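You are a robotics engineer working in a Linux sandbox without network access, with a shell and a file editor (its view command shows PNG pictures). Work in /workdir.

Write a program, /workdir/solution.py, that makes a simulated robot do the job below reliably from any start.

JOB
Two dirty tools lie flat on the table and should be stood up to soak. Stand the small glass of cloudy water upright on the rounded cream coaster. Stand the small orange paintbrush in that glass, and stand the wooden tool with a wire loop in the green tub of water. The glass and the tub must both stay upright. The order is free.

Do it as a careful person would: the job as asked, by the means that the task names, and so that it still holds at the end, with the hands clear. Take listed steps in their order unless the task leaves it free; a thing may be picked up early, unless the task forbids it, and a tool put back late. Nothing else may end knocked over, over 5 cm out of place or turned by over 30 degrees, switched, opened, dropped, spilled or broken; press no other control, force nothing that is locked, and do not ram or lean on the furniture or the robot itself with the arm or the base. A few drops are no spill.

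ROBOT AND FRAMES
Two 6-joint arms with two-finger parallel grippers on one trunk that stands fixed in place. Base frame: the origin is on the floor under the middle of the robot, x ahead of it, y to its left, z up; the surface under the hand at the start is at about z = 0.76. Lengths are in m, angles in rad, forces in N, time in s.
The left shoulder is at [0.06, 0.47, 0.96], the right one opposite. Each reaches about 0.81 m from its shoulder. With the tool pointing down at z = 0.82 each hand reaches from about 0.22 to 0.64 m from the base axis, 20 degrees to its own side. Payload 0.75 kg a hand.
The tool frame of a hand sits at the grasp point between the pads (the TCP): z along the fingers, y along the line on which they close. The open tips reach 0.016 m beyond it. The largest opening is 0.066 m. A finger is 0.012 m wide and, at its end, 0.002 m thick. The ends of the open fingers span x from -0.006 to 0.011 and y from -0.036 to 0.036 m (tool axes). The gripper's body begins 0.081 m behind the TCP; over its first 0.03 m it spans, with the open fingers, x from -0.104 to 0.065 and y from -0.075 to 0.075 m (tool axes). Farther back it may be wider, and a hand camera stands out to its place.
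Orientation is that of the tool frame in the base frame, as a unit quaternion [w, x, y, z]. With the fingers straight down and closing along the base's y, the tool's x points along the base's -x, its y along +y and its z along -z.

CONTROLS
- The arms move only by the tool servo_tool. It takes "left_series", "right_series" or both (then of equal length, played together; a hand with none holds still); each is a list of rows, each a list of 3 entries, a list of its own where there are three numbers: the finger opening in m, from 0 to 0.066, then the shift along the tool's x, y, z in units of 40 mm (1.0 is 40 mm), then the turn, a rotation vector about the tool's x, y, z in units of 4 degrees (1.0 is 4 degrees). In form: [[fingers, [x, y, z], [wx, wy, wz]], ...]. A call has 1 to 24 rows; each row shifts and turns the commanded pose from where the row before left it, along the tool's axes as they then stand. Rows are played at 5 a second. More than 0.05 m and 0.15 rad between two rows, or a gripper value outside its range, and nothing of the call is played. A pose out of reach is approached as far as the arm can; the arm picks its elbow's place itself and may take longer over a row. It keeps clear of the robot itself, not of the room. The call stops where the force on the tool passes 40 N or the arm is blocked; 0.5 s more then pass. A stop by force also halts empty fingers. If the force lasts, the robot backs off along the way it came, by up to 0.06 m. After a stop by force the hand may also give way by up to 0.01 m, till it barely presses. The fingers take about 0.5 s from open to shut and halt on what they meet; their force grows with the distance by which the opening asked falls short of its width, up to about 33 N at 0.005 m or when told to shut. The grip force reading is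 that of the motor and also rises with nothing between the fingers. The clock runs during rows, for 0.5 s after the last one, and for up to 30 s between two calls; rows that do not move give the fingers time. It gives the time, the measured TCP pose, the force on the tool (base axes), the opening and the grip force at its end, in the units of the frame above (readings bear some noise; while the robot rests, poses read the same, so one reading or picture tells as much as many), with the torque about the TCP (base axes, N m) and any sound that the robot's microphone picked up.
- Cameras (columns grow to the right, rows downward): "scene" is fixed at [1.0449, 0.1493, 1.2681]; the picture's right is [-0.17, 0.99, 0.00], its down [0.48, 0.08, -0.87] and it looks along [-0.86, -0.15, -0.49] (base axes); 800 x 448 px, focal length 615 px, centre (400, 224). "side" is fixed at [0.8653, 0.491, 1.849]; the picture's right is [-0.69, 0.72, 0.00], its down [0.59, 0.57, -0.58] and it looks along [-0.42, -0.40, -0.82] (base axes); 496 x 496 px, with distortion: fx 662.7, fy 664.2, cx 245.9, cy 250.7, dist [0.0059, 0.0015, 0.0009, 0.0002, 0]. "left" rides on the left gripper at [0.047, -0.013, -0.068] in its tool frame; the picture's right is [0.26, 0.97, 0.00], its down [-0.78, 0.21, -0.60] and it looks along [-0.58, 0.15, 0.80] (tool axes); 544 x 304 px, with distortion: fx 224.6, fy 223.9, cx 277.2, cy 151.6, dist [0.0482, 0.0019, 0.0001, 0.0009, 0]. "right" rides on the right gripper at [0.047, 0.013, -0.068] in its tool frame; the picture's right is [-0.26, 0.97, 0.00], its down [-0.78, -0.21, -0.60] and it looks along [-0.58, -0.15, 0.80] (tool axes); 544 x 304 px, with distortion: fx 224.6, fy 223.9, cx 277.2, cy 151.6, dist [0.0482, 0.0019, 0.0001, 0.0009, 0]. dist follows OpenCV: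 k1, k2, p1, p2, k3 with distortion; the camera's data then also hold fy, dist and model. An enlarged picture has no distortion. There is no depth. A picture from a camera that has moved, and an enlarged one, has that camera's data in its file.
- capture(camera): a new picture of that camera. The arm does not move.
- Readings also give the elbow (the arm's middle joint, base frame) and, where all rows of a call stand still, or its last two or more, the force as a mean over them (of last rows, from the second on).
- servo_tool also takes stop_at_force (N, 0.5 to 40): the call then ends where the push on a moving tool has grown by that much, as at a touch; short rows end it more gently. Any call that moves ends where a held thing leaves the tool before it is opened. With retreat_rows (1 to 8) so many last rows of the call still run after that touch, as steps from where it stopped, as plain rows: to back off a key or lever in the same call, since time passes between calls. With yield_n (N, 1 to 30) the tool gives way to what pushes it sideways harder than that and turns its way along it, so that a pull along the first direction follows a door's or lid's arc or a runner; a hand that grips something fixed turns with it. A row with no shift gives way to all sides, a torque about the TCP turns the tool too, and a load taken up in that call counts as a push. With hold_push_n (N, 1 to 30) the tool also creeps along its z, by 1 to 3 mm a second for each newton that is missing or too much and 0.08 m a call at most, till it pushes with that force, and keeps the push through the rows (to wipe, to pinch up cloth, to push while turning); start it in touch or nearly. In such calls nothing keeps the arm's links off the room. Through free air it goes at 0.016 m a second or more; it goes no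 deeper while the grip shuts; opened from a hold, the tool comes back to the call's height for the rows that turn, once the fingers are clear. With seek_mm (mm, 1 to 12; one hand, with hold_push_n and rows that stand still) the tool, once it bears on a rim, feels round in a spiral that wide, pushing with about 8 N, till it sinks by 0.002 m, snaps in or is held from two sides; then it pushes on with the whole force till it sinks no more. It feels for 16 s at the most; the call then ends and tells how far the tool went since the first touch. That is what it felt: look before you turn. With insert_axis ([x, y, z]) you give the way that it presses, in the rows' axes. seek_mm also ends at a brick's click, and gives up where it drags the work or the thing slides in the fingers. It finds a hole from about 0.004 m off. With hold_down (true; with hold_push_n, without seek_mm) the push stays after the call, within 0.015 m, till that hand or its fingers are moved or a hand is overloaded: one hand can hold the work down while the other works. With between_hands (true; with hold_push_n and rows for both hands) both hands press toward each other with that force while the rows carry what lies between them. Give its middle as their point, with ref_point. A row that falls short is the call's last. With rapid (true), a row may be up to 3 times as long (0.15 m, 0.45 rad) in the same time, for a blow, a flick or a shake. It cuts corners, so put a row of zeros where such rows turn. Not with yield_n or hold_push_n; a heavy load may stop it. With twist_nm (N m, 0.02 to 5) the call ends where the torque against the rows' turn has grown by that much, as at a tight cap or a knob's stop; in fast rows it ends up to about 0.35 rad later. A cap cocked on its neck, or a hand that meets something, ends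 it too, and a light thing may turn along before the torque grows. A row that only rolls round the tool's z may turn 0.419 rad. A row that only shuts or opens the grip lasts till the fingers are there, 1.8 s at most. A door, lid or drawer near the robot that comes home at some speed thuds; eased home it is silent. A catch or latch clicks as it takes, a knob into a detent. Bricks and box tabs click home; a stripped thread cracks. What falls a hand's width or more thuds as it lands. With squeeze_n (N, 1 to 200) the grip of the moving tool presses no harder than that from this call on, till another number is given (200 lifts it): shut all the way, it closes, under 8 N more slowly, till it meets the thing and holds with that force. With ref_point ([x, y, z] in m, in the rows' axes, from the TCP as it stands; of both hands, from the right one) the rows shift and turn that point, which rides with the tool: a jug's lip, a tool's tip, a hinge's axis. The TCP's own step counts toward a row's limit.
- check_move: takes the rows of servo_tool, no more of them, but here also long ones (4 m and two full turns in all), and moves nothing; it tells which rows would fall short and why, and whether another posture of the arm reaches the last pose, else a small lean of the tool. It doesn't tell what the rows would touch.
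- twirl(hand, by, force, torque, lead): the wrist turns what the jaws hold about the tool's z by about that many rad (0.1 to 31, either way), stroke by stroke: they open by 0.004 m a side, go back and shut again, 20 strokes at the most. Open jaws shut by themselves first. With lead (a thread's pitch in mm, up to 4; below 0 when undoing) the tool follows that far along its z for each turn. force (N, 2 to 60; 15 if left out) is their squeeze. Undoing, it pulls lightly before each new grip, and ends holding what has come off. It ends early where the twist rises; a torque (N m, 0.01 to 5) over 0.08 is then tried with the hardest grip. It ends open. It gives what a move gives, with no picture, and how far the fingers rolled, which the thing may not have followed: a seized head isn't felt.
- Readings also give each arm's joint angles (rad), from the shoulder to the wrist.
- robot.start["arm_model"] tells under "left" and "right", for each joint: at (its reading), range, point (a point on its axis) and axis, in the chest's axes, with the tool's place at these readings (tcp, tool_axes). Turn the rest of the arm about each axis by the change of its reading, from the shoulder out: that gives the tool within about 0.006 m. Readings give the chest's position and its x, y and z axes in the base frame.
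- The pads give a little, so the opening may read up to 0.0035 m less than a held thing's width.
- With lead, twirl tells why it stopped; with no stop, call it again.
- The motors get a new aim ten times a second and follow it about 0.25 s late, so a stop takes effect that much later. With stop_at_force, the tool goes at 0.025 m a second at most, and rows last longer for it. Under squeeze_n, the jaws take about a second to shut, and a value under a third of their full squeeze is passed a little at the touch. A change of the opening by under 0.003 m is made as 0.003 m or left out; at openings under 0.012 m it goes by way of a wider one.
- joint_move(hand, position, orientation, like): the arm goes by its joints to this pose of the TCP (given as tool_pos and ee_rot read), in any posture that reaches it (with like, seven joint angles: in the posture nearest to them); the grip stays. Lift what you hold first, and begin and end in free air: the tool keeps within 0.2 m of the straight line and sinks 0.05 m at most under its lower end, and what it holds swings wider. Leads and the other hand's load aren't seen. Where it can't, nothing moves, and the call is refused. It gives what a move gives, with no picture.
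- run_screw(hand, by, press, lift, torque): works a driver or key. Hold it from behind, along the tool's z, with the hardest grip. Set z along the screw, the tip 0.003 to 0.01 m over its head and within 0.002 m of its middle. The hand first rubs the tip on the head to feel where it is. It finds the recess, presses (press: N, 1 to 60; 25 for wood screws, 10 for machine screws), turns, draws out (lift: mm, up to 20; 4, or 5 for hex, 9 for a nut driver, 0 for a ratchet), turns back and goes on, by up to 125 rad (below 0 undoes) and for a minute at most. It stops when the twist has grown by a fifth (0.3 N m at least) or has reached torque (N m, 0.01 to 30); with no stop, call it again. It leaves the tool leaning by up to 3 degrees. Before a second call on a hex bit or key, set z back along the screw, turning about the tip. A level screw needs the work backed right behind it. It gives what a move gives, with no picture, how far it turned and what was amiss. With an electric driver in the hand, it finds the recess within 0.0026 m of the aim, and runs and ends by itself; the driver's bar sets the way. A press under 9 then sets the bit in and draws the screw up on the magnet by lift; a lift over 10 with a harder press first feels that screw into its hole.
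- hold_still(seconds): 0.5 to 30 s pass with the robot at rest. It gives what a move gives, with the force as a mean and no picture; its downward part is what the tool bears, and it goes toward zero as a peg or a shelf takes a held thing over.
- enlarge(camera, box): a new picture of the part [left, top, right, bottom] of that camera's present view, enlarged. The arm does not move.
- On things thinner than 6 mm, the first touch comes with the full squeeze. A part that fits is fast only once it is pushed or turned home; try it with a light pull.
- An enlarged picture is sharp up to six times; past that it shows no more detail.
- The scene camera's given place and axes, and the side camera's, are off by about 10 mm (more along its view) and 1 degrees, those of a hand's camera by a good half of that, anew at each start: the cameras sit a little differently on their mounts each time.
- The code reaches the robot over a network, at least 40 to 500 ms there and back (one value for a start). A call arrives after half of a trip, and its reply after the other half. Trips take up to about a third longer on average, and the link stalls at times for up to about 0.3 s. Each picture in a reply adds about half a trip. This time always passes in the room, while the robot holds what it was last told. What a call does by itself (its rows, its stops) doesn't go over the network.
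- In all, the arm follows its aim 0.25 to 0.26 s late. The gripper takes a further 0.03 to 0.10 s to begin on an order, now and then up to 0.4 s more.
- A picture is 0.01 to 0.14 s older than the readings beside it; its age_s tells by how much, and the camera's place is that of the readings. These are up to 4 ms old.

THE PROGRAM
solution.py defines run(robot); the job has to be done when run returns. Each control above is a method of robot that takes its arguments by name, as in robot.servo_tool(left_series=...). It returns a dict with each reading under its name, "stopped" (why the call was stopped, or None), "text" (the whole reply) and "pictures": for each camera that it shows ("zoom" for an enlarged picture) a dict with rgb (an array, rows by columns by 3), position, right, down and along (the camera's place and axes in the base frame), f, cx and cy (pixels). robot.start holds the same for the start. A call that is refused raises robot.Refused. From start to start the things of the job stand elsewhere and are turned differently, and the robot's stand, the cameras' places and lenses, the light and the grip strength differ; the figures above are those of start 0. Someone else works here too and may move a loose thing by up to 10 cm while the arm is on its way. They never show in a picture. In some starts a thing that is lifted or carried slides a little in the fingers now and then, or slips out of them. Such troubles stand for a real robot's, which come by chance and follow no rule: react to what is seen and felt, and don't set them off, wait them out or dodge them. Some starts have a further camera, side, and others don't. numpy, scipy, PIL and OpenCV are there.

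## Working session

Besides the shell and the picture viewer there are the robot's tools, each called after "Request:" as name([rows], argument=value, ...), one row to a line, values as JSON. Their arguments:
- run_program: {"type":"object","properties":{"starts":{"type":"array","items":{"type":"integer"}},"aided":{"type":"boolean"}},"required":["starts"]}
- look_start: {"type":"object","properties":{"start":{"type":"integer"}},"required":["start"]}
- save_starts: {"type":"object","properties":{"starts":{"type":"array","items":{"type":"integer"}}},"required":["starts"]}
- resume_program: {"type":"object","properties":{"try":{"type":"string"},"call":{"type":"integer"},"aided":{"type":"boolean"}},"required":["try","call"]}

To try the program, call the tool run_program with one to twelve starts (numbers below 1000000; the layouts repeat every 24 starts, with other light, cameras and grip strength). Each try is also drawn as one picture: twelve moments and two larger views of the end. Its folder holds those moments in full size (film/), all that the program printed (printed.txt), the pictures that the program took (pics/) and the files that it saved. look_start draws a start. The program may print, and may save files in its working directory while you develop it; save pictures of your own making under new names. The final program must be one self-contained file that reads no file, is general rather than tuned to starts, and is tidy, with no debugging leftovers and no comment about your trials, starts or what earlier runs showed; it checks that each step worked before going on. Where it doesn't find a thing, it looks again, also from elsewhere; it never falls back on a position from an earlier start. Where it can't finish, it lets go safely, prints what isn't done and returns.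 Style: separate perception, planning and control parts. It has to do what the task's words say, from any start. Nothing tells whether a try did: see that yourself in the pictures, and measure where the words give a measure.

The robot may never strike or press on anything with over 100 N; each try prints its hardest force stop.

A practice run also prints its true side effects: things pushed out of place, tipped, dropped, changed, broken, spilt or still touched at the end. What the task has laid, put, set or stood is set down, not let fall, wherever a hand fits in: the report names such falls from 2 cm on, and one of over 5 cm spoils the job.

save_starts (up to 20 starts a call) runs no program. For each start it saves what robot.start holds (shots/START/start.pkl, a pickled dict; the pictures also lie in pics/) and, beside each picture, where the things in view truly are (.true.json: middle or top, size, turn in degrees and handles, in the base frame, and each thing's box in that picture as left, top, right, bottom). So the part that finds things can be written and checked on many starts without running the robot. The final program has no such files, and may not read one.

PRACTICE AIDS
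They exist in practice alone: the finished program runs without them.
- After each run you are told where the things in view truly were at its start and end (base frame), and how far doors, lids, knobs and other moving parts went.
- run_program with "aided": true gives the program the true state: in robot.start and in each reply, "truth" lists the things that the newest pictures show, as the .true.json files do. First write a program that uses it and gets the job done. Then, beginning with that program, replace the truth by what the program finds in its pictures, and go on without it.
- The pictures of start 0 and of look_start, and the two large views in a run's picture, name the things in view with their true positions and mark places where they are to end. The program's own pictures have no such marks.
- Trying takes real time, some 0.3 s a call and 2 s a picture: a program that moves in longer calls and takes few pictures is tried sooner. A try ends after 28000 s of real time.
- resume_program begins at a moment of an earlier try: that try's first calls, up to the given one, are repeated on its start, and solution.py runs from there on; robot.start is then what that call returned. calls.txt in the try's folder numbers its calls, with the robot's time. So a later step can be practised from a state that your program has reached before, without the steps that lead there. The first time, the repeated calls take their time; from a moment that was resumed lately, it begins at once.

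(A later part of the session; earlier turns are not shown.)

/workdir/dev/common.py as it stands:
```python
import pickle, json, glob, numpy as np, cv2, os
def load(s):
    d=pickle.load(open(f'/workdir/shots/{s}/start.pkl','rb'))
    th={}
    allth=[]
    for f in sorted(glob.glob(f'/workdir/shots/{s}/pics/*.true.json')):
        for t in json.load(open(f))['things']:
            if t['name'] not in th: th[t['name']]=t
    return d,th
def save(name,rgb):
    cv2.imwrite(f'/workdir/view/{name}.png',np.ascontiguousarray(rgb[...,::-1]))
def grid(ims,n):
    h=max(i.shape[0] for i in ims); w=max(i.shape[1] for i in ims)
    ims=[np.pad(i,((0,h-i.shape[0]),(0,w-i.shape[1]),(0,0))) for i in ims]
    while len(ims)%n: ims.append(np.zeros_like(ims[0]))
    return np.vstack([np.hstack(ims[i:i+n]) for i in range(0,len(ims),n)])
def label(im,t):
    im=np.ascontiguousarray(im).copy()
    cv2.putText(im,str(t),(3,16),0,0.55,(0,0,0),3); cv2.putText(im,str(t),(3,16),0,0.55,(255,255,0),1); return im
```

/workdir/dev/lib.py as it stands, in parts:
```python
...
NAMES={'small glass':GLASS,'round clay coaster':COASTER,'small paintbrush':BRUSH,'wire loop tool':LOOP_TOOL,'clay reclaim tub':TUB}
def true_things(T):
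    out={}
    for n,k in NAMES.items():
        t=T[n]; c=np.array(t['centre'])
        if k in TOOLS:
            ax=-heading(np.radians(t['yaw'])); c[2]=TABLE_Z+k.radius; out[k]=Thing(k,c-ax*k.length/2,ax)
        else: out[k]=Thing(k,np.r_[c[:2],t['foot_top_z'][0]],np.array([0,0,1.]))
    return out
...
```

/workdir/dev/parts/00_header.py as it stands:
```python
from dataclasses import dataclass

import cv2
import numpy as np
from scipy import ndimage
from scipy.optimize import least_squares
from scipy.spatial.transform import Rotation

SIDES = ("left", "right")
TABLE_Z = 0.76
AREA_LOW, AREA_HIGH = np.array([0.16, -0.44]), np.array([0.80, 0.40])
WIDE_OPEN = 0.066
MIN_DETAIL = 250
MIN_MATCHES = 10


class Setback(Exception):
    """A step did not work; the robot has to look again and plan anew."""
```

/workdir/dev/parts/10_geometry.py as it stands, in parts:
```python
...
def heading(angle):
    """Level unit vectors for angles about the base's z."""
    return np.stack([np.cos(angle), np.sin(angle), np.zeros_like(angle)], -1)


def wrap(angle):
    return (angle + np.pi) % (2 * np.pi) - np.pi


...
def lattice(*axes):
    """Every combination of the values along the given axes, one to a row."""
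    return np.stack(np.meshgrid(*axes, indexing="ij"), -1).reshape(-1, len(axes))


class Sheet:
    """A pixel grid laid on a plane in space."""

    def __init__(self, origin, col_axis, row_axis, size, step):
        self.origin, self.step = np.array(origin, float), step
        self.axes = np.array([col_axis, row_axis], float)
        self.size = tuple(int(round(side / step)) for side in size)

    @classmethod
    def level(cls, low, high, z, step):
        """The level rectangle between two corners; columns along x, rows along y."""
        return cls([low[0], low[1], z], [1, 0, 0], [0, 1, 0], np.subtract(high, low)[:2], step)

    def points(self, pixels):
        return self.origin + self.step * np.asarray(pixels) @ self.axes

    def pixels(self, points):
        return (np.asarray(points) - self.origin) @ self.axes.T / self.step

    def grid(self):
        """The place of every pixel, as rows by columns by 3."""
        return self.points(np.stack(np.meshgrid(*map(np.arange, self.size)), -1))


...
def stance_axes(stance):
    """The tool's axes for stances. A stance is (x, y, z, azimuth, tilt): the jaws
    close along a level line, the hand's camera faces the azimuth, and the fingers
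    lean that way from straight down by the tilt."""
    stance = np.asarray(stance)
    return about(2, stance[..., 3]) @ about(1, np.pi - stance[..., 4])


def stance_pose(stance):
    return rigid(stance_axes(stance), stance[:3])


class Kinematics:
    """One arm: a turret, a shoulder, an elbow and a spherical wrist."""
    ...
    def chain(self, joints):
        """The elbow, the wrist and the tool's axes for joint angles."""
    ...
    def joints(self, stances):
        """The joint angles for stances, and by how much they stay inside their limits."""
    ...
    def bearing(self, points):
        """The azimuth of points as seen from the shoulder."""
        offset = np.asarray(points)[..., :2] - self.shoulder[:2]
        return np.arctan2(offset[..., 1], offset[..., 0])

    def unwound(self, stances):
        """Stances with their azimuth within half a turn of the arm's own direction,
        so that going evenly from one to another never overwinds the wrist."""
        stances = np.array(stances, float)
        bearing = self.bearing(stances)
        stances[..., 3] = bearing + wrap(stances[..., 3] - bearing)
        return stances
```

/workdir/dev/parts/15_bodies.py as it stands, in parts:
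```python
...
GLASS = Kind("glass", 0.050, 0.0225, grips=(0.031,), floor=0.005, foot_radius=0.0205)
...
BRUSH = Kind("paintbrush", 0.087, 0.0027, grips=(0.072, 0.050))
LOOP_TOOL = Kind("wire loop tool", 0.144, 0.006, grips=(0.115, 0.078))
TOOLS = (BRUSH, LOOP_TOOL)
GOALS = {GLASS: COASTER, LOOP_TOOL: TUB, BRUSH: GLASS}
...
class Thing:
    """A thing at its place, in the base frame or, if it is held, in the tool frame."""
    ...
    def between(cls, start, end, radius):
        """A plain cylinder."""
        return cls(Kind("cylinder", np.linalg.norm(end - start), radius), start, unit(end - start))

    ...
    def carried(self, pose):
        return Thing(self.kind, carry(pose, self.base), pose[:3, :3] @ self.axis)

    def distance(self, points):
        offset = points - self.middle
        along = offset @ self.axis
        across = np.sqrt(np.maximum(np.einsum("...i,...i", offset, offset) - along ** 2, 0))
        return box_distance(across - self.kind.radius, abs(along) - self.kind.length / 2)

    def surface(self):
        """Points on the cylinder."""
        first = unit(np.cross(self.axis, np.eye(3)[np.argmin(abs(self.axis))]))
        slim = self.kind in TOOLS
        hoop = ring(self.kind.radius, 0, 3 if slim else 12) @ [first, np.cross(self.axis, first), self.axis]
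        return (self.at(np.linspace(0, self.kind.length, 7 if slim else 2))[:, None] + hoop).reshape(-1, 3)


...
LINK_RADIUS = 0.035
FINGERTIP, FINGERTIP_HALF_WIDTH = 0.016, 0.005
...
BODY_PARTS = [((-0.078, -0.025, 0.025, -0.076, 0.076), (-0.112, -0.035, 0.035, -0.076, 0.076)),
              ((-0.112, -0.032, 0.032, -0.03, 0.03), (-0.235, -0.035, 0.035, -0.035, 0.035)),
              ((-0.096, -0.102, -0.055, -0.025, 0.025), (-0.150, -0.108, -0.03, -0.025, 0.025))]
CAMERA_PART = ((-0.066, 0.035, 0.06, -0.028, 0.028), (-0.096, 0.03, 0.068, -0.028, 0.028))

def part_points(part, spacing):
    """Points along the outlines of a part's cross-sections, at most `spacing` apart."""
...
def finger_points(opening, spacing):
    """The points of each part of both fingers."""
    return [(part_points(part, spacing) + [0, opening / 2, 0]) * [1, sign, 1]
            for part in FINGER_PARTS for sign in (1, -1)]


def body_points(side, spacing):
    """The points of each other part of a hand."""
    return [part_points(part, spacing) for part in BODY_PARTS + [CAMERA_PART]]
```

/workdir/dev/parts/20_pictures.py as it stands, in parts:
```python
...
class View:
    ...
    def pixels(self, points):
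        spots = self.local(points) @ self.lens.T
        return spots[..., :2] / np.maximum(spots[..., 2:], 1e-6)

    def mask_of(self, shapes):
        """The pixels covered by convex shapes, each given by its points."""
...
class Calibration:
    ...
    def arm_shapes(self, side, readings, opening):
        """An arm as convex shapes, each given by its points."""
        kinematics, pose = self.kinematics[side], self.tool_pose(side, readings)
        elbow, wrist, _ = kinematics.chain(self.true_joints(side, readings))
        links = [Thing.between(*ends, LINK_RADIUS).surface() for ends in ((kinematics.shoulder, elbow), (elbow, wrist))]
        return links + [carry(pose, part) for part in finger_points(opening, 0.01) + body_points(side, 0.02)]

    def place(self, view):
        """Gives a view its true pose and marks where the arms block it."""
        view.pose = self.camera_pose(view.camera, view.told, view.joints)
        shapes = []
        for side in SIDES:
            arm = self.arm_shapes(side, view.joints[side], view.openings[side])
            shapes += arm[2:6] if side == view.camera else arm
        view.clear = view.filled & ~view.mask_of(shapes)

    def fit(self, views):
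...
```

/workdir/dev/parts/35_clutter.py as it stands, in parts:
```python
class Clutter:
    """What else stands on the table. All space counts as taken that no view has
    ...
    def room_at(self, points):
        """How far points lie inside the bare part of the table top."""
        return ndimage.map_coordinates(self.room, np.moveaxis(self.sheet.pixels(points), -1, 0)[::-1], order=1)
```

View /workdir/view/t.png

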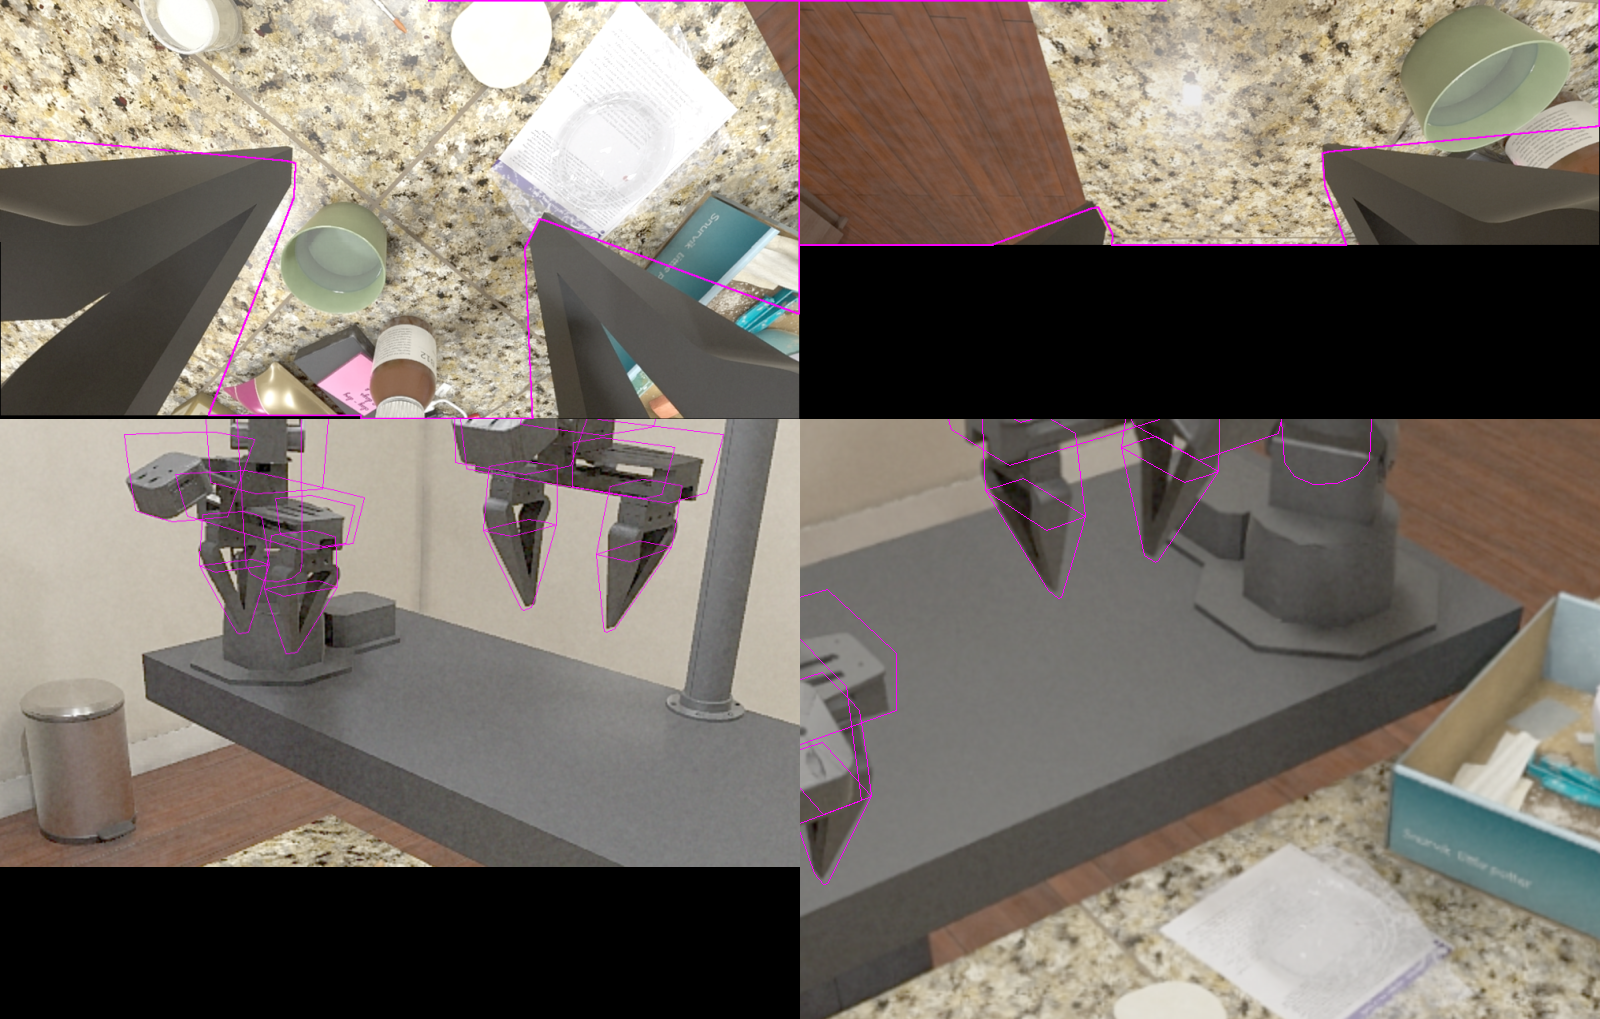

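```bash
cd /workdir/dev; python3 - <<'P'
s=open('parts/15_bodies.py').read()
s=s.replace('''def body_points(side, spacing):''','''def body_points(spacing):''')
s=s.replace("part_points(part, spacing) for part in BODY_PARTS + [CAMERA_PART]","part_points(part, spacing) for part in BODY_PARTS")
s=s.replace('''              ((-0.096, -0.102, -0.055, -0.025, 0.025), (-0.150, -0.108, -0.03, -0.025, 0.025))]
CAMERA_PART = ((-0.066, 0.035, 0.06, -0.028, 0.028), (-0.096, 0.03, 0.068, -0.028, 0.028))''','''              ((-0.096, -0.102, -0.055, -0.025, 0.025), (-0.150, -0.108, -0.03, -0.025, 0.025)),
              ((-0.066, 0.035, 0.06, -0.028, 0.028), (-0.096, 0.03, 0.068, -0.028, 0.028))]''')
open('parts/15_bodies.py','w').write(s)
s=open('parts/20_pictures.py').read()
s=s.replace("body_points(side, 0.02)","body_points(0.02)")
s=s.replace('''        view.clear = view.filled & ~view.mask_of(shapes)
''','''        view.clear = view.filled & ~view.mask_of(padded(points, 0.003) for points in shapes)
''')
open('parts/20_pictures.py','w').write(s)
s=open('parts/10_geometry.py').read()
s=s.replace('''class Sheet:''','''def padded(points, margin):
    """Points whose convex hull is larger by about `margin` all round."""
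    return (points[:, None] + margin * np.r_[np.eye(3), -np.eye(3)]).reshape(-1, 3)


class Sheet:''')
open('parts/10_geometry.py','w').write(s)
P
cat > parts/50_planning.py <<'E'
# =============================================================================
# Planning
# =============================================================================
# A placing is (x, y, z, azimuth, lean): where a thing's base is, and how far its
# axis leans from upright toward the azimuth. A hold is a Thing in the tool frame.

AZIMUTHS = np.radians(np.arange(0, 360, 15))
UP = np.array([0.0, 0.0, 1.0])


@dataclass
class Visit:
    """The stances of a hand before, at and after taking or leaving a thing."""
    side: str
    hold: Thing
    stances: np.ndarray
    cost: float


def opening_for(kind):
    """How far the jaws open round a thing."""
    return min(2 * kind.radius + 0.024, WIDE_OPEN)


def holds_of(kind):
    """The ways to take a thing off the table, each with its drawback."""
    if kind is GLASS:
        choices = [(0.0, tilt, 0.006, (tilt / 1.2) ** 2) for tilt in np.radians(np.arange(-10, 61, 7))]
    else:
        # A lying tool is pinched with the fingertips on the table, the better the more upright they stand.
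        choices = [(lean, tilt, FINGERTIP + (FINGERTIP_HALF_WIDTH * abs(np.sin(tilt)) - kind.radius) / np.cos(tilt),
                    0.007 / kind.radius * (tilt / 0.8) ** 2)
                   for lean in (np.pi / 2, -np.pi / 2) for tilt in np.radians(np.arange(-32, 49, 8))]
    for grip in kind.grips:
        for lean, tilt, depth, drawback in choices:
            axis = -np.array([np.sin(lean + tilt), 0, np.cos(lean + tilt)])
            yield Thing(kind, depth * UP - grip * axis, axis), drawback


def placings_of(thing):
    """The placings that describe a thing as it stands or lies."""
    if thing.kind is GLASS:
        turns = lattice(AZIMUTHS, [0.0])
    else:
        azimuth = np.arctan2(thing.axis[1], thing.axis[0])
        turns = np.array([(azimuth, np.pi / 2), (azimuth + np.pi, -np.pi / 2)])
    return np.c_[np.tile(thing.base, (len(turns), 1)), turns]


def placings_at_goal(kind, goal):
    """The placings in which a thing may be let go at its goal, and their drawbacks.
    A tool is left with its dirty end just over the vessel's floor and its handle
    just off the rim; it rests best with that end a little beyond the middle."""
    if kind is GLASS:
        return placings_of(Thing(kind, goal.at(goal.kind.length), UP)), 0.0
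    gap, vessel = 0.003, goal.kind
    azimuth, lean = lattice(AZIMUTHS, np.radians(np.r_[-44:-10:3, 11:45:3])).T
    beyond = ((vessel.length - vessel.floor - gap) * np.tan(abs(lean))
              + (kind.radius + gap) / np.cos(lean) - (vessel.radius - WALL))
    bases = goal.at(vessel.floor + gap) - (np.sign(lean) * beyond)[:, None] * heading(azimuth)
    share = beyond / vessel.foot_radius
    usable = (share > -0.35) & (share < 0.45)
    return np.c_[bases, azimuth, lean][usable], 6 * (share[usable] - 0.15) ** 2


def stances_for(hold, placings):
    """The stances that put a held thing into these placings."""
    stances = np.array(placings, float)
    stances[..., 4] = wrap(np.arctan2(-hold.axis[0], -hold.axis[2]) - stances[..., 4])
    stances[..., :3] -= stance_axes(stances) @ hold.base
    return stances


def shifted(stances, shift):
    return stances + np.concatenate([shift, np.zeros(np.shape(shift)[:-1] + (2,))], -1)


def effort(starts, ends):
    """How far stances lie apart, a radian of turn counting as 0.15 m."""
    return np.linalg.norm((ends - starts) * [1, 1, 1, 0.15, 0.15], axis=-1)


class Planner:
    """Chooses holds, stances and routes for the things and arms as they are now."""

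    BACK_OFF, RELAY_COST = 0.06, 2.0

    def __init__(self, kinematics, clutter, things, stances):
        self.kinematics, self.clutter, self.things, self.stances = kinematics, clutter, things, stances
        self.body = np.concatenate(body_points(0.018))
        self.limbs = {}
        for side, stance in stances.items():
            elbow, wrist, _ = kinematics[side].chain(kinematics[side].joints(stance)[0])
            self.limbs[side] = [Thing.between(elbow, wrist, LINK_RADIUS), Thing.between(wrist, stance[:3], 0.08)]

    def strain(self, side, stances, opening, load=None, touched=()):
        """A cost for each stance that grows near the joints' limits and near obstacles,
        and is infinite where the stance is impossible."""
        margin = self.kinematics[side].joints(stances)[1]
        able = margin > 0.04
        fingers = np.concatenate(finger_points(opening, 0.014))
        parts = np.concatenate([fingers, self.body] + ([load.surface()] if load else []))
        points = stances[able][:, None, :3] + parts @ np.swapaxes(stance_axes(stances[able]), 1, 2)
        room = self.clutter.distance(points)
        room[:, len(fingers):] = np.minimum(room, points[..., 2] - TABLE_Z)[:, len(fingers):]
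        for thing in list(self.things.values()) + self.limbs[other(side)]:
            if not (load and thing.kind is load.kind):
                first = len(fingers) if thing.kind in touched else 0
                room[:, first:] = np.minimum(room[:, first:], thing.distance(points[:, first:]))
        room = room.min(1, initial=1.0)
        cost = np.full(margin.shape, np.inf)
        cost[able] = np.where(room > 0.003, np.maximum(1 - margin[able] / 0.3, 0) ** 2
                              + 3 * np.maximum(1 - room / 0.025, 0) ** 2, np.inf)
        return cost

    def _visits(self, side, hold, placings, rise):
        """For each placing: the stance with the empty hand backed off, at the thing,
        and with the thing raised; and the cost of the three."""
        kind = hold.kind
        at = self.kinematics[side].unwound(stances_for(hold, placings))
        stances = np.stack([shifted(at, -self.BACK_OFF * stance_axes(at)[..., 2]), at, shifted(at, rise * UP)], 1)
        cost = np.where(self.kinematics[side].joints(stances)[1].min(1) > 0.04, 0.3 * at[:, 4] ** 2, np.inf)
        for index, weight, load in ((1, 1.0, None), (0, 0.3, None), (2, 0.3, hold)):
            able = np.isfinite(cost)
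            cost[able] += weight * self.strain(side, stances[able, index], opening_for(kind), load, [kind])
        return stances, cost

    def _best(self, side, hold, stances, costs):
        costs = costs + 0.5 * effort(self.stances[side], stances[:, 0])
        return Visit(side, hold, stances[np.argmin(costs)], costs.min())

    def pick(self, side, hold):
        return self._best(side, hold, *self._visits(side, hold, placings_of(self.things[hold.kind]), lift_for(hold.kind)))

    def delivery(self, side, hold):
        goal = self.things[GOALS[hold.kind]]
        placings, drawbacks = placings_at_goal(hold.kind, goal)
        rise = lift_for(GLASS) - goal.kind.length if hold.kind is GLASS else goal.kind.length + 0.015
        stances, costs = self._visits(side, hold, placings, rise)
        return self._best(side, hold, stances[:, ::-1], costs + drawbacks)

    def _free_placings(self, kind):
        """Placings on the bare table, as spots by ways of describing each, with drawbacks."""
        spots = np.c_[lattice(np.arange(0.26, 0.58, 0.03), np.arange(-0.21, 0.22, 0.03), [TABLE_Z])]
        if kind is GLASS:
            things = [Thing(kind, spot, UP) for spot in spots]
        else:
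            things = [Thing(kind, spot + kind.radius * UP - axis * kind.length / 2, axis)
                      for spot in spots for axis in heading(AZIMUTHS)]
        points = np.array([thing.at(np.linspace(0, kind.length, 9)) for thing in things])
        room = self.clutter.room_at(points)
        for thing in self.things.values():
            if thing.kind is not kind:
                room = np.minimum(room, thing.distance(points))
        room = room.min(1) - kind.radius
        usable = np.flatnonzero(room > 0.015)
        return (np.array([placings_of(things[index]) for index in usable]),
                np.maximum(1 - room[usable] / 0.05, 0) ** 2)

    def set_down(self, side, hold):
        """A visit that leaves the held thing on the table, if possible where one of
        the arms can take it on to its goal."""
        kind = hold.kind
        placings, drawbacks = self._free_placings(kind)
        if not len(placings):
            return Visit(side, hold, None, np.inf)
        flat = placings.reshape(-1, 5)
        onward = np.full(len(placings), 100.0)
        for visit in self._deliveries(kind):
            costs = self._visits(visit.side, visit.hold, flat, lift_for(kind))[1]
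            onward = np.minimum(onward, visit.cost + costs.reshape(len(placings), -1).min(1))
        stances, costs = self._visits(side, hold, flat, lift_for(kind))
        return self._best(side, hold, stances[:, ::-1], costs + np.repeat(drawbacks + onward, placings.shape[1]))

    def _deliveries(self, kind, most=5):
        """The easiest deliveries of a thing, whatever its present place."""
        visits = []
        for hold, drawback in holds_of(kind) if GOALS[kind] in self.things else ():
            for side in SIDES:
                visits.append(self.delivery(side, hold))
                visits[-1].cost += drawback
        return sorted((visit for visit in visits if np.isfinite(visit.cost)), key=lambda visit: visit.cost)[:most]

    def transfer(self, kind):
        """The pick that starts a thing's best way to its goal, and whether that way
        leads through a stop on the table. Its cost is that of the whole way."""
        options = []
        for hold, drawback in holds_of(kind):
            for side in SIDES:
                visit = self.pick(side, hold)
                visit.cost += drawback
                if np.isfinite(visit.cost):
                    options.append((visit.cost + self.delivery(side, hold).cost, False, visit))
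        if min((cost for cost, _, _ in options), default=0) > self.RELAY_COST + 1.5:
            for side in SIDES:
                visits = [visit for _, _, visit in options if visit.side == side]
                if visits:
                    visit = min(visits, key=lambda visit: visit.cost)
                    options.append((visit.cost + self.set_down(side, visit.hold).cost + self.RELAY_COST, True, visit))
        cost, relayed, visit = min(options, key=lambda option: option[0], default=(np.inf, False, None))
        return (replace(visit, cost=cost), relayed) if cost < 100 else (None, False)

    def route(self, side, goal, opening, load=None):
        """Stances that lead the hand clear of everything to `goal`, or None. The
        glass is kept upright and, where there is a way round things, low."""
        kinematics, start = self.kinematics[side], self.stances[side]
        goal, level = kinematics.unwound(goal), bool(load) and load.kind is GLASS
        routes = []
        for rise in (0.0, 0.03, 0.07, 0.12, 0.17):
            height = max(start[2], goal[2]) + rise
            first, last = np.r_[start[:2], height, start[3:]], np.r_[goal[:2], height, goal[3:]]
            middle = (first + last) / 2
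            outward = heading(kinematics.bearing(middle))
            for pull, swing, turn, upright in lattice([0, -0.06, -0.12, -0.2, 0.06, 0.12], [0, -0.1, 0.1],
                                                      [0, -0.8, 0.8], [0] if level else [0, 1]):
                via = middle + [*(pull * outward + swing * np.cross(UP, outward)), turn, -upright * middle[4]]
                routes.append(np.array([start, first, via, last, goal]))
                if rise == 0:
                    routes.append(np.array([start, *np.linspace(start, goal, 5)[1:4] + [[0], [1], [0]] * (via - middle), goal]))
        routes = np.array(routes)
        lengths = effort(routes[:, :-1], routes[:, 1:])
        prices = 3 * lengths.sum(1) + (20 * (routes[:, 2, 2] - goal[2]) if level else 0)
        # Stances next to the two ends may be as tight as the ends themselves.
        allowed = np.minimum(self.strain(side, np.array([start, goal]), opening, load), 5.0)
        best, best_price = None, np.inf
        for index in np.argsort(prices):
            if prices[index] >= best_price:
                break
            reached = np.r_[0, np.cumsum(lengths[index] + 1e-9)]
            marks = np.arange(0.012, reached[-1], 0.012)
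            stances = np.stack([np.interp(marks, reached, column) for column in routes[index].T], 1)
            if kinematics.joints(stances)[1].min(initial=1) <= 0.04:
                continue
            excuse = np.where(marks < 0.04, allowed[0], 0) + np.where(marks > reached[-1] - 0.04, allowed[1], 0)
            price = prices[index] + 2 * (self.strain(side, stances, opening, load) - excuse).max(initial=0)
            if price < best_price:
                best, best_price = routes[index, 1:], price
        return best


def lift_for(kind):
    """How far a thing is raised off the table before it is carried."""
    return 0.028 if kind is GLASS else 0.04


def other(side):
    return SIDES[1 - SIDES.index(side)]
E
sed -i 's/from dataclasses import dataclass/from dataclasses import dataclass, replace/' parts/00_header.py
sed -i 's/^TOOLS = (BRUSH, LOOP_TOOL)/TOOLS = (BRUSH, LOOP_TOOL)\nWALL = 0.002/' parts/15_bodies.py
cat >> lib.py <<'E'
def fake_clutter(th):
    c=Clutter.__new__(Clutter); c.sheet=Sheet.level(AREA_LOW,AREA_HIGH,TABLE_Z,c.CELL); cells=c.sheet.grid(); levels=np.arange(0,0.3,c.CELL)
    H=np.zeros(cells.shape[:2],np.float32)
    for n,t in th.items():
        if n in NAMES: continue
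        if 'corners' in t: P=np.array(t['corners']); top=t['top_z']+0.02
        else:
            a=heading(np.radians(t.get('yaw',0))); b=np.cross(UP,a); P=np.array([t['centre']+i*a*t['size'][0]/2+j*b*t['size'][1]/2 for i,j in((1,1),(1,-1),(-1,-1),(-1,1))]); top=t['foot_top_z'][1]+0.02
        m=np.zeros(H.shape,np.uint8); cv2.fillConvexPoly(m,np.round(c.sheet.pixels(P)).astype(np.int32),1); H=np.maximum(H,m*(top-TABLE_Z))
    taken=levels[:,None,None]<H
    c.field=(ndimage.distance_transform_edt(~taken)-0.5)*c.CELL
    c.room=ndimage.distance_transform_edt(np.pad((H==0)&(cells[...,0]>0.25)&(cells[...,1]>-0.2),1))[1:-1,1:-1]*c.CELL
    return c
def fmt(s): return '(%.2f %.2f %.3f %4.0f %3.0f)'%(*s[:3],*np.degrees(s[3:]))
E
cat > p1.py <<'E'
from lib import *
import time,sys
HOME=np.array([0.33,0.38,1.06,np.radians(-68),np.radians(15)]); H={'left':HOME,'right':HOME*[1,-1,1,-1,1]}
for s in map(int,sys.argv[1:]):
    d,th=load(s)
    if not all(n in th for n in NAMES): print(s,'missing'); continue
    K={h:Kinematics(d['arm_model'][h],d['chest position']) for h in SIDES}; T=true_things(th); c=fake_clutter(th); out=[]; t0=time.time()
    for kind in (GLASS,LOOP_TOOL,BRUSH):
        for leg in range(3):
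            P=Planner(K,c,T,dict(H)); v,rel=P.transfer(kind)
            if v is None: out.append(kind.name[:5]+' NONE'); break
            r0=P.route(v.side,v.stances[0],0.066)
            P=Planner(K,c,T,{**H,v.side:v.stances[2]}); w=P.set_down(v.side,v.hold) if rel else P.delivery(v.side,v.hold)
            r1=P.route(v.side,w.stances[0],2*kind.radius,v.hold)
            T[kind]=v.hold.carried(stance_pose(w.stances[1]))
            r2=Planner(K,c,T,{**H,v.side:w.stances[2]}).route(v.side,H[v.side],opening_for(kind))
            dl=np.degrees(np.arctan2(-v.hold.axis[0],-v.hold.axis[2])); 
            out.append('%s %s%s %.1f t%.0f>%.0f%s%s'%(kind.name[:5],v.side[0],'~' if rel else '',v.cost,np.degrees(v.stances[1,4]),np.degrees(w.stances[1,4]),'' if kind is GLASS or rel else ' l%.0f'%(dl-np.degrees(w.stances[1,4])),''.join(' NOROUTE%d'%i for i,r in enumerate((r0,r1,r2)) if r is None))+(' z%.0f'%(1e3*(r1[:,2].max()-v.stances[2,2])) if kind is GLASS and r1 is not None else ''))
            if not rel: break
    print(s,' | '.join(out),'%.0fs'%(time.time()-t0),flush=True)
E
(python3 p1.py 0 1 2 3 4 5 6 7 8 9 10 11 > /tmp/o1 2>&1 &  python3 p1.py 12 13 14 15 16 17 18 19 20 21 22 23 > /tmp/o2 2>&1; wait); cat /tmp/o1 /tmp/o2
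```

```text
Traceback (most recent call last):
  File "/workdir/dev/p1.py", line 7, in <module>
    K={h:Kinematics(d['arm_model'][h],d['chest position']) for h in SIDES}; T=true_things(th); c=fake_clutter(th); out=[]; t0=time.time()
                                                                                                 ~~~~~~~~~~~~^^^^
  File "/workdir/dev/lib.py", line 51, in fake_clutter
    a=heading(np.radians(t.get('yaw',0))); b=np.cross(UP,a); P=np.array([t['centre']+i*a*t['size'][0]/2+j*b*t['size'][1]/2 for i,j in((1,1),(1,-1),(-1,-1),(-1,1))]); top=t['foot_top_z'][1]+0.02
                                                                                         ~^^^^^^^^
KeyError: 'size'
12 glass r 0.9 t25>25 z0 | wire  l 1.4 t0>58 l32 | paint l 1.4 t-16>51 l23 2s
13 glass r 0.8 t18>18 z0 | wire  r~ 3.0 t0>0 | wire  l 1.9 t-8>-63 l-35 | paint r 1.0 t-8>59 l23 4s
14 glass l 1.1 t32>32 z0 | wire  l 1.5 t-16>-71 l-35 | paint r 1.1 t8>-59 l-23 2s
15 glass r 1.0 t32>32 z0 | wire  r~ 3.2 t0>0 | wire  l 1.1 t-8>50 l32 | paint r 1.1 t16>-51 l-23 5s
16 glass l 1.5 t18>18 z0 | wire  l 0.9 t0>55 l35 | paint r 1.5 t8>-59 l-23 2s
Traceback (most recent call last):
  File "/workdir/dev/p1.py", line 7, in <module>
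    K={h:Kinematics(d['arm_model'][h],d['chest position']) for h in SIDES}; T=true_things(th); c=fake_clutter(th); out=[]; t0=time.time()
                                                                                                 ~~~~~~~~~~~~^^^^
  File "/workdir/dev/lib.py", line 51, in fake_clutter
    a=heading(np.radians(t.get('yaw',0))); b=np.cross(UP,a); P=np.array([t['centre']+i*a*t['size'][0]/2+j*b*t['size'][1]/2 for i,j in((1,1),(1,-1),(-1,-1),(-1,1))]); top=t['foot_top_z'][1]+0.02
                                                                                         ~^^^^^^^^
KeyError: 'size'
```

```bash
cd /workdir/dev; sed -i "s/        if n in NAMES: continue/        if n in NAMES or not ('size' in t or 'corners' in t): continue/" lib.py; export OMP_NUM_THREADS=1 OPENBLAS_NUM_THREADS=1
(python3 p1.py 0 1 2 3 4 5 6 7 8 9 10 11 > /tmp/o1 2>&1 &  python3 p1.py 17 18 19 20 21 22 23 > /tmp/o2 2>&1; wait); cat /tmp/o1 /tmp/o2; python3 -c "
from common import *
for s in (0,17): print([t for t in load(s)[1].values() if 'size' not in t and 'corners' not in t])"
```

```text
0 glass r 0.9 t25>25 z0 | wire  r~ 3.1 t0>0 | wire  l 0.7 t8>-50 l-32 | paint r 1.0 t8>-59 l-23 4s
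1 glass r 0.6 t11>11 z0 | wire  l 1.3 t-8>-63 l-35 | paint r 1.0 t8>-59 l-23 2s
2 glass l 0.5 t4>4 z0 | wire  r 2.2 t-8>-69 l-29 | paint r 2.3 t8>72 l26 1s
3 glass r 0.9 t25>25 z0 | wire  l 0.9 t0>55 l35 | paint r 1.1 t8>-59 l-23 2s
4 glass r 0.8 t18>18 z0 | wire  r~ 2.9 t0>0 | wire  l 0.8 t-8>47 l35 | paint r 1.0 t-8>59 l23 6s
5 glass l 0.7 t18>18 z0 | wire  r 0.9 t-8>50 l32 | paint r~ 3.4 t8>8 | paint r 1.0 t-8>59 l23 8s
6 glass r 1.0 t32>32 z0 | wire  l 1.0 t0>55 l35 | paint r 1.0 t-8>59 l23 2s
7 glass r 0.8 t18>18 z0 | wire  r 2.9 t40>-76 l26 | paint r 1.0 t8>-59 l-23 1s
8 glass r 0.8 t18>18 z0 | wire  r 2.8 t40>-79 l29 | paint r 1.4 t0>67 l23 2s
9 glass r 0.8 t4>4 z0 | wire  r 2.3 t0>64 l26 | paint r 1.0 t8>-59 l-23 3s
10 glass l 0.7 t11>11 z0 | wire  l 1.0 t8>-47 l-35 | paint r 1.0 t-8>59 l23 2s
11 glass l 0.6 t-3>-3 z0 | wire  r 1.7 t-8>-66 l-32 | paint r 1.6 t0>67 l23 1s
17 glass r 1.0 t25>25 z0 | wire  r~ 3.5 t0>0 | wire  l 1.3 t-24>34 l32 | paint r 1.7 t8>75 l23 3s
18 glass l 0.5 t-3>-3 z0 | wire  l 1.5 t-8>-63 l-35 | paint r~ 5.0 t32>32 | paint r 1.0 t-8>59 l23 8s
19 glass l 0.5 t4>4 z0 | wire  l 1.0 t16>-39 l-35 | paint r 1.1 t8>-59 l-23 2s
20 glass l 0.5 t-3>-3 z0 | wire  l 1.4 t24>-31 l-35 NOROUTE1 | paint r~ 6.1 t24>24 | paint r 1.0 t-8>59 l23 9s
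21 glass r 0.8 t18>18 z0 | wire  r 3.3 t40>-73 l23 | paint r 1.1 t8>-59 l-23 1s
22 glass l 3.2 t25>25 z0 | wire  r 1.9 t-8>-69 l-29 | paint r 1.0 t-8>59 l23 2s
23 glass r 1.2 t32>32 z0 | wire  r 3.3 t-32>81 l-23 | paint r 1.6 t16>-51 l-23 4s
[{'name': 'wheel speed dial', 'centre': [0.412, 0.481, 0.799], 'handles': [[0.412, 0.479, 0.799]], 'moves': 'turns', 'axis': [-0.07, 1.0, 0.0], 'pivot': [0.412, 0.484, 0.799], 'now': 0.0, 'shut_open': [0.0, 180.0], 'box': [491, 140, 506, 151]}]
[{'name': 'wheel speed dial', 'centre': [0.412, 0.381, 0.799], 'handles': [[0.412, 0.379, 0.799]], 'moves': 'turns', 'axis': [-0.07, 1.0, 0.0], 'pivot': [0.412, 0.384, 0.799], 'now': 0.0, 'shut_open': [0.0, 180.0], 'box': [447, 127, 460, 140]}]
```

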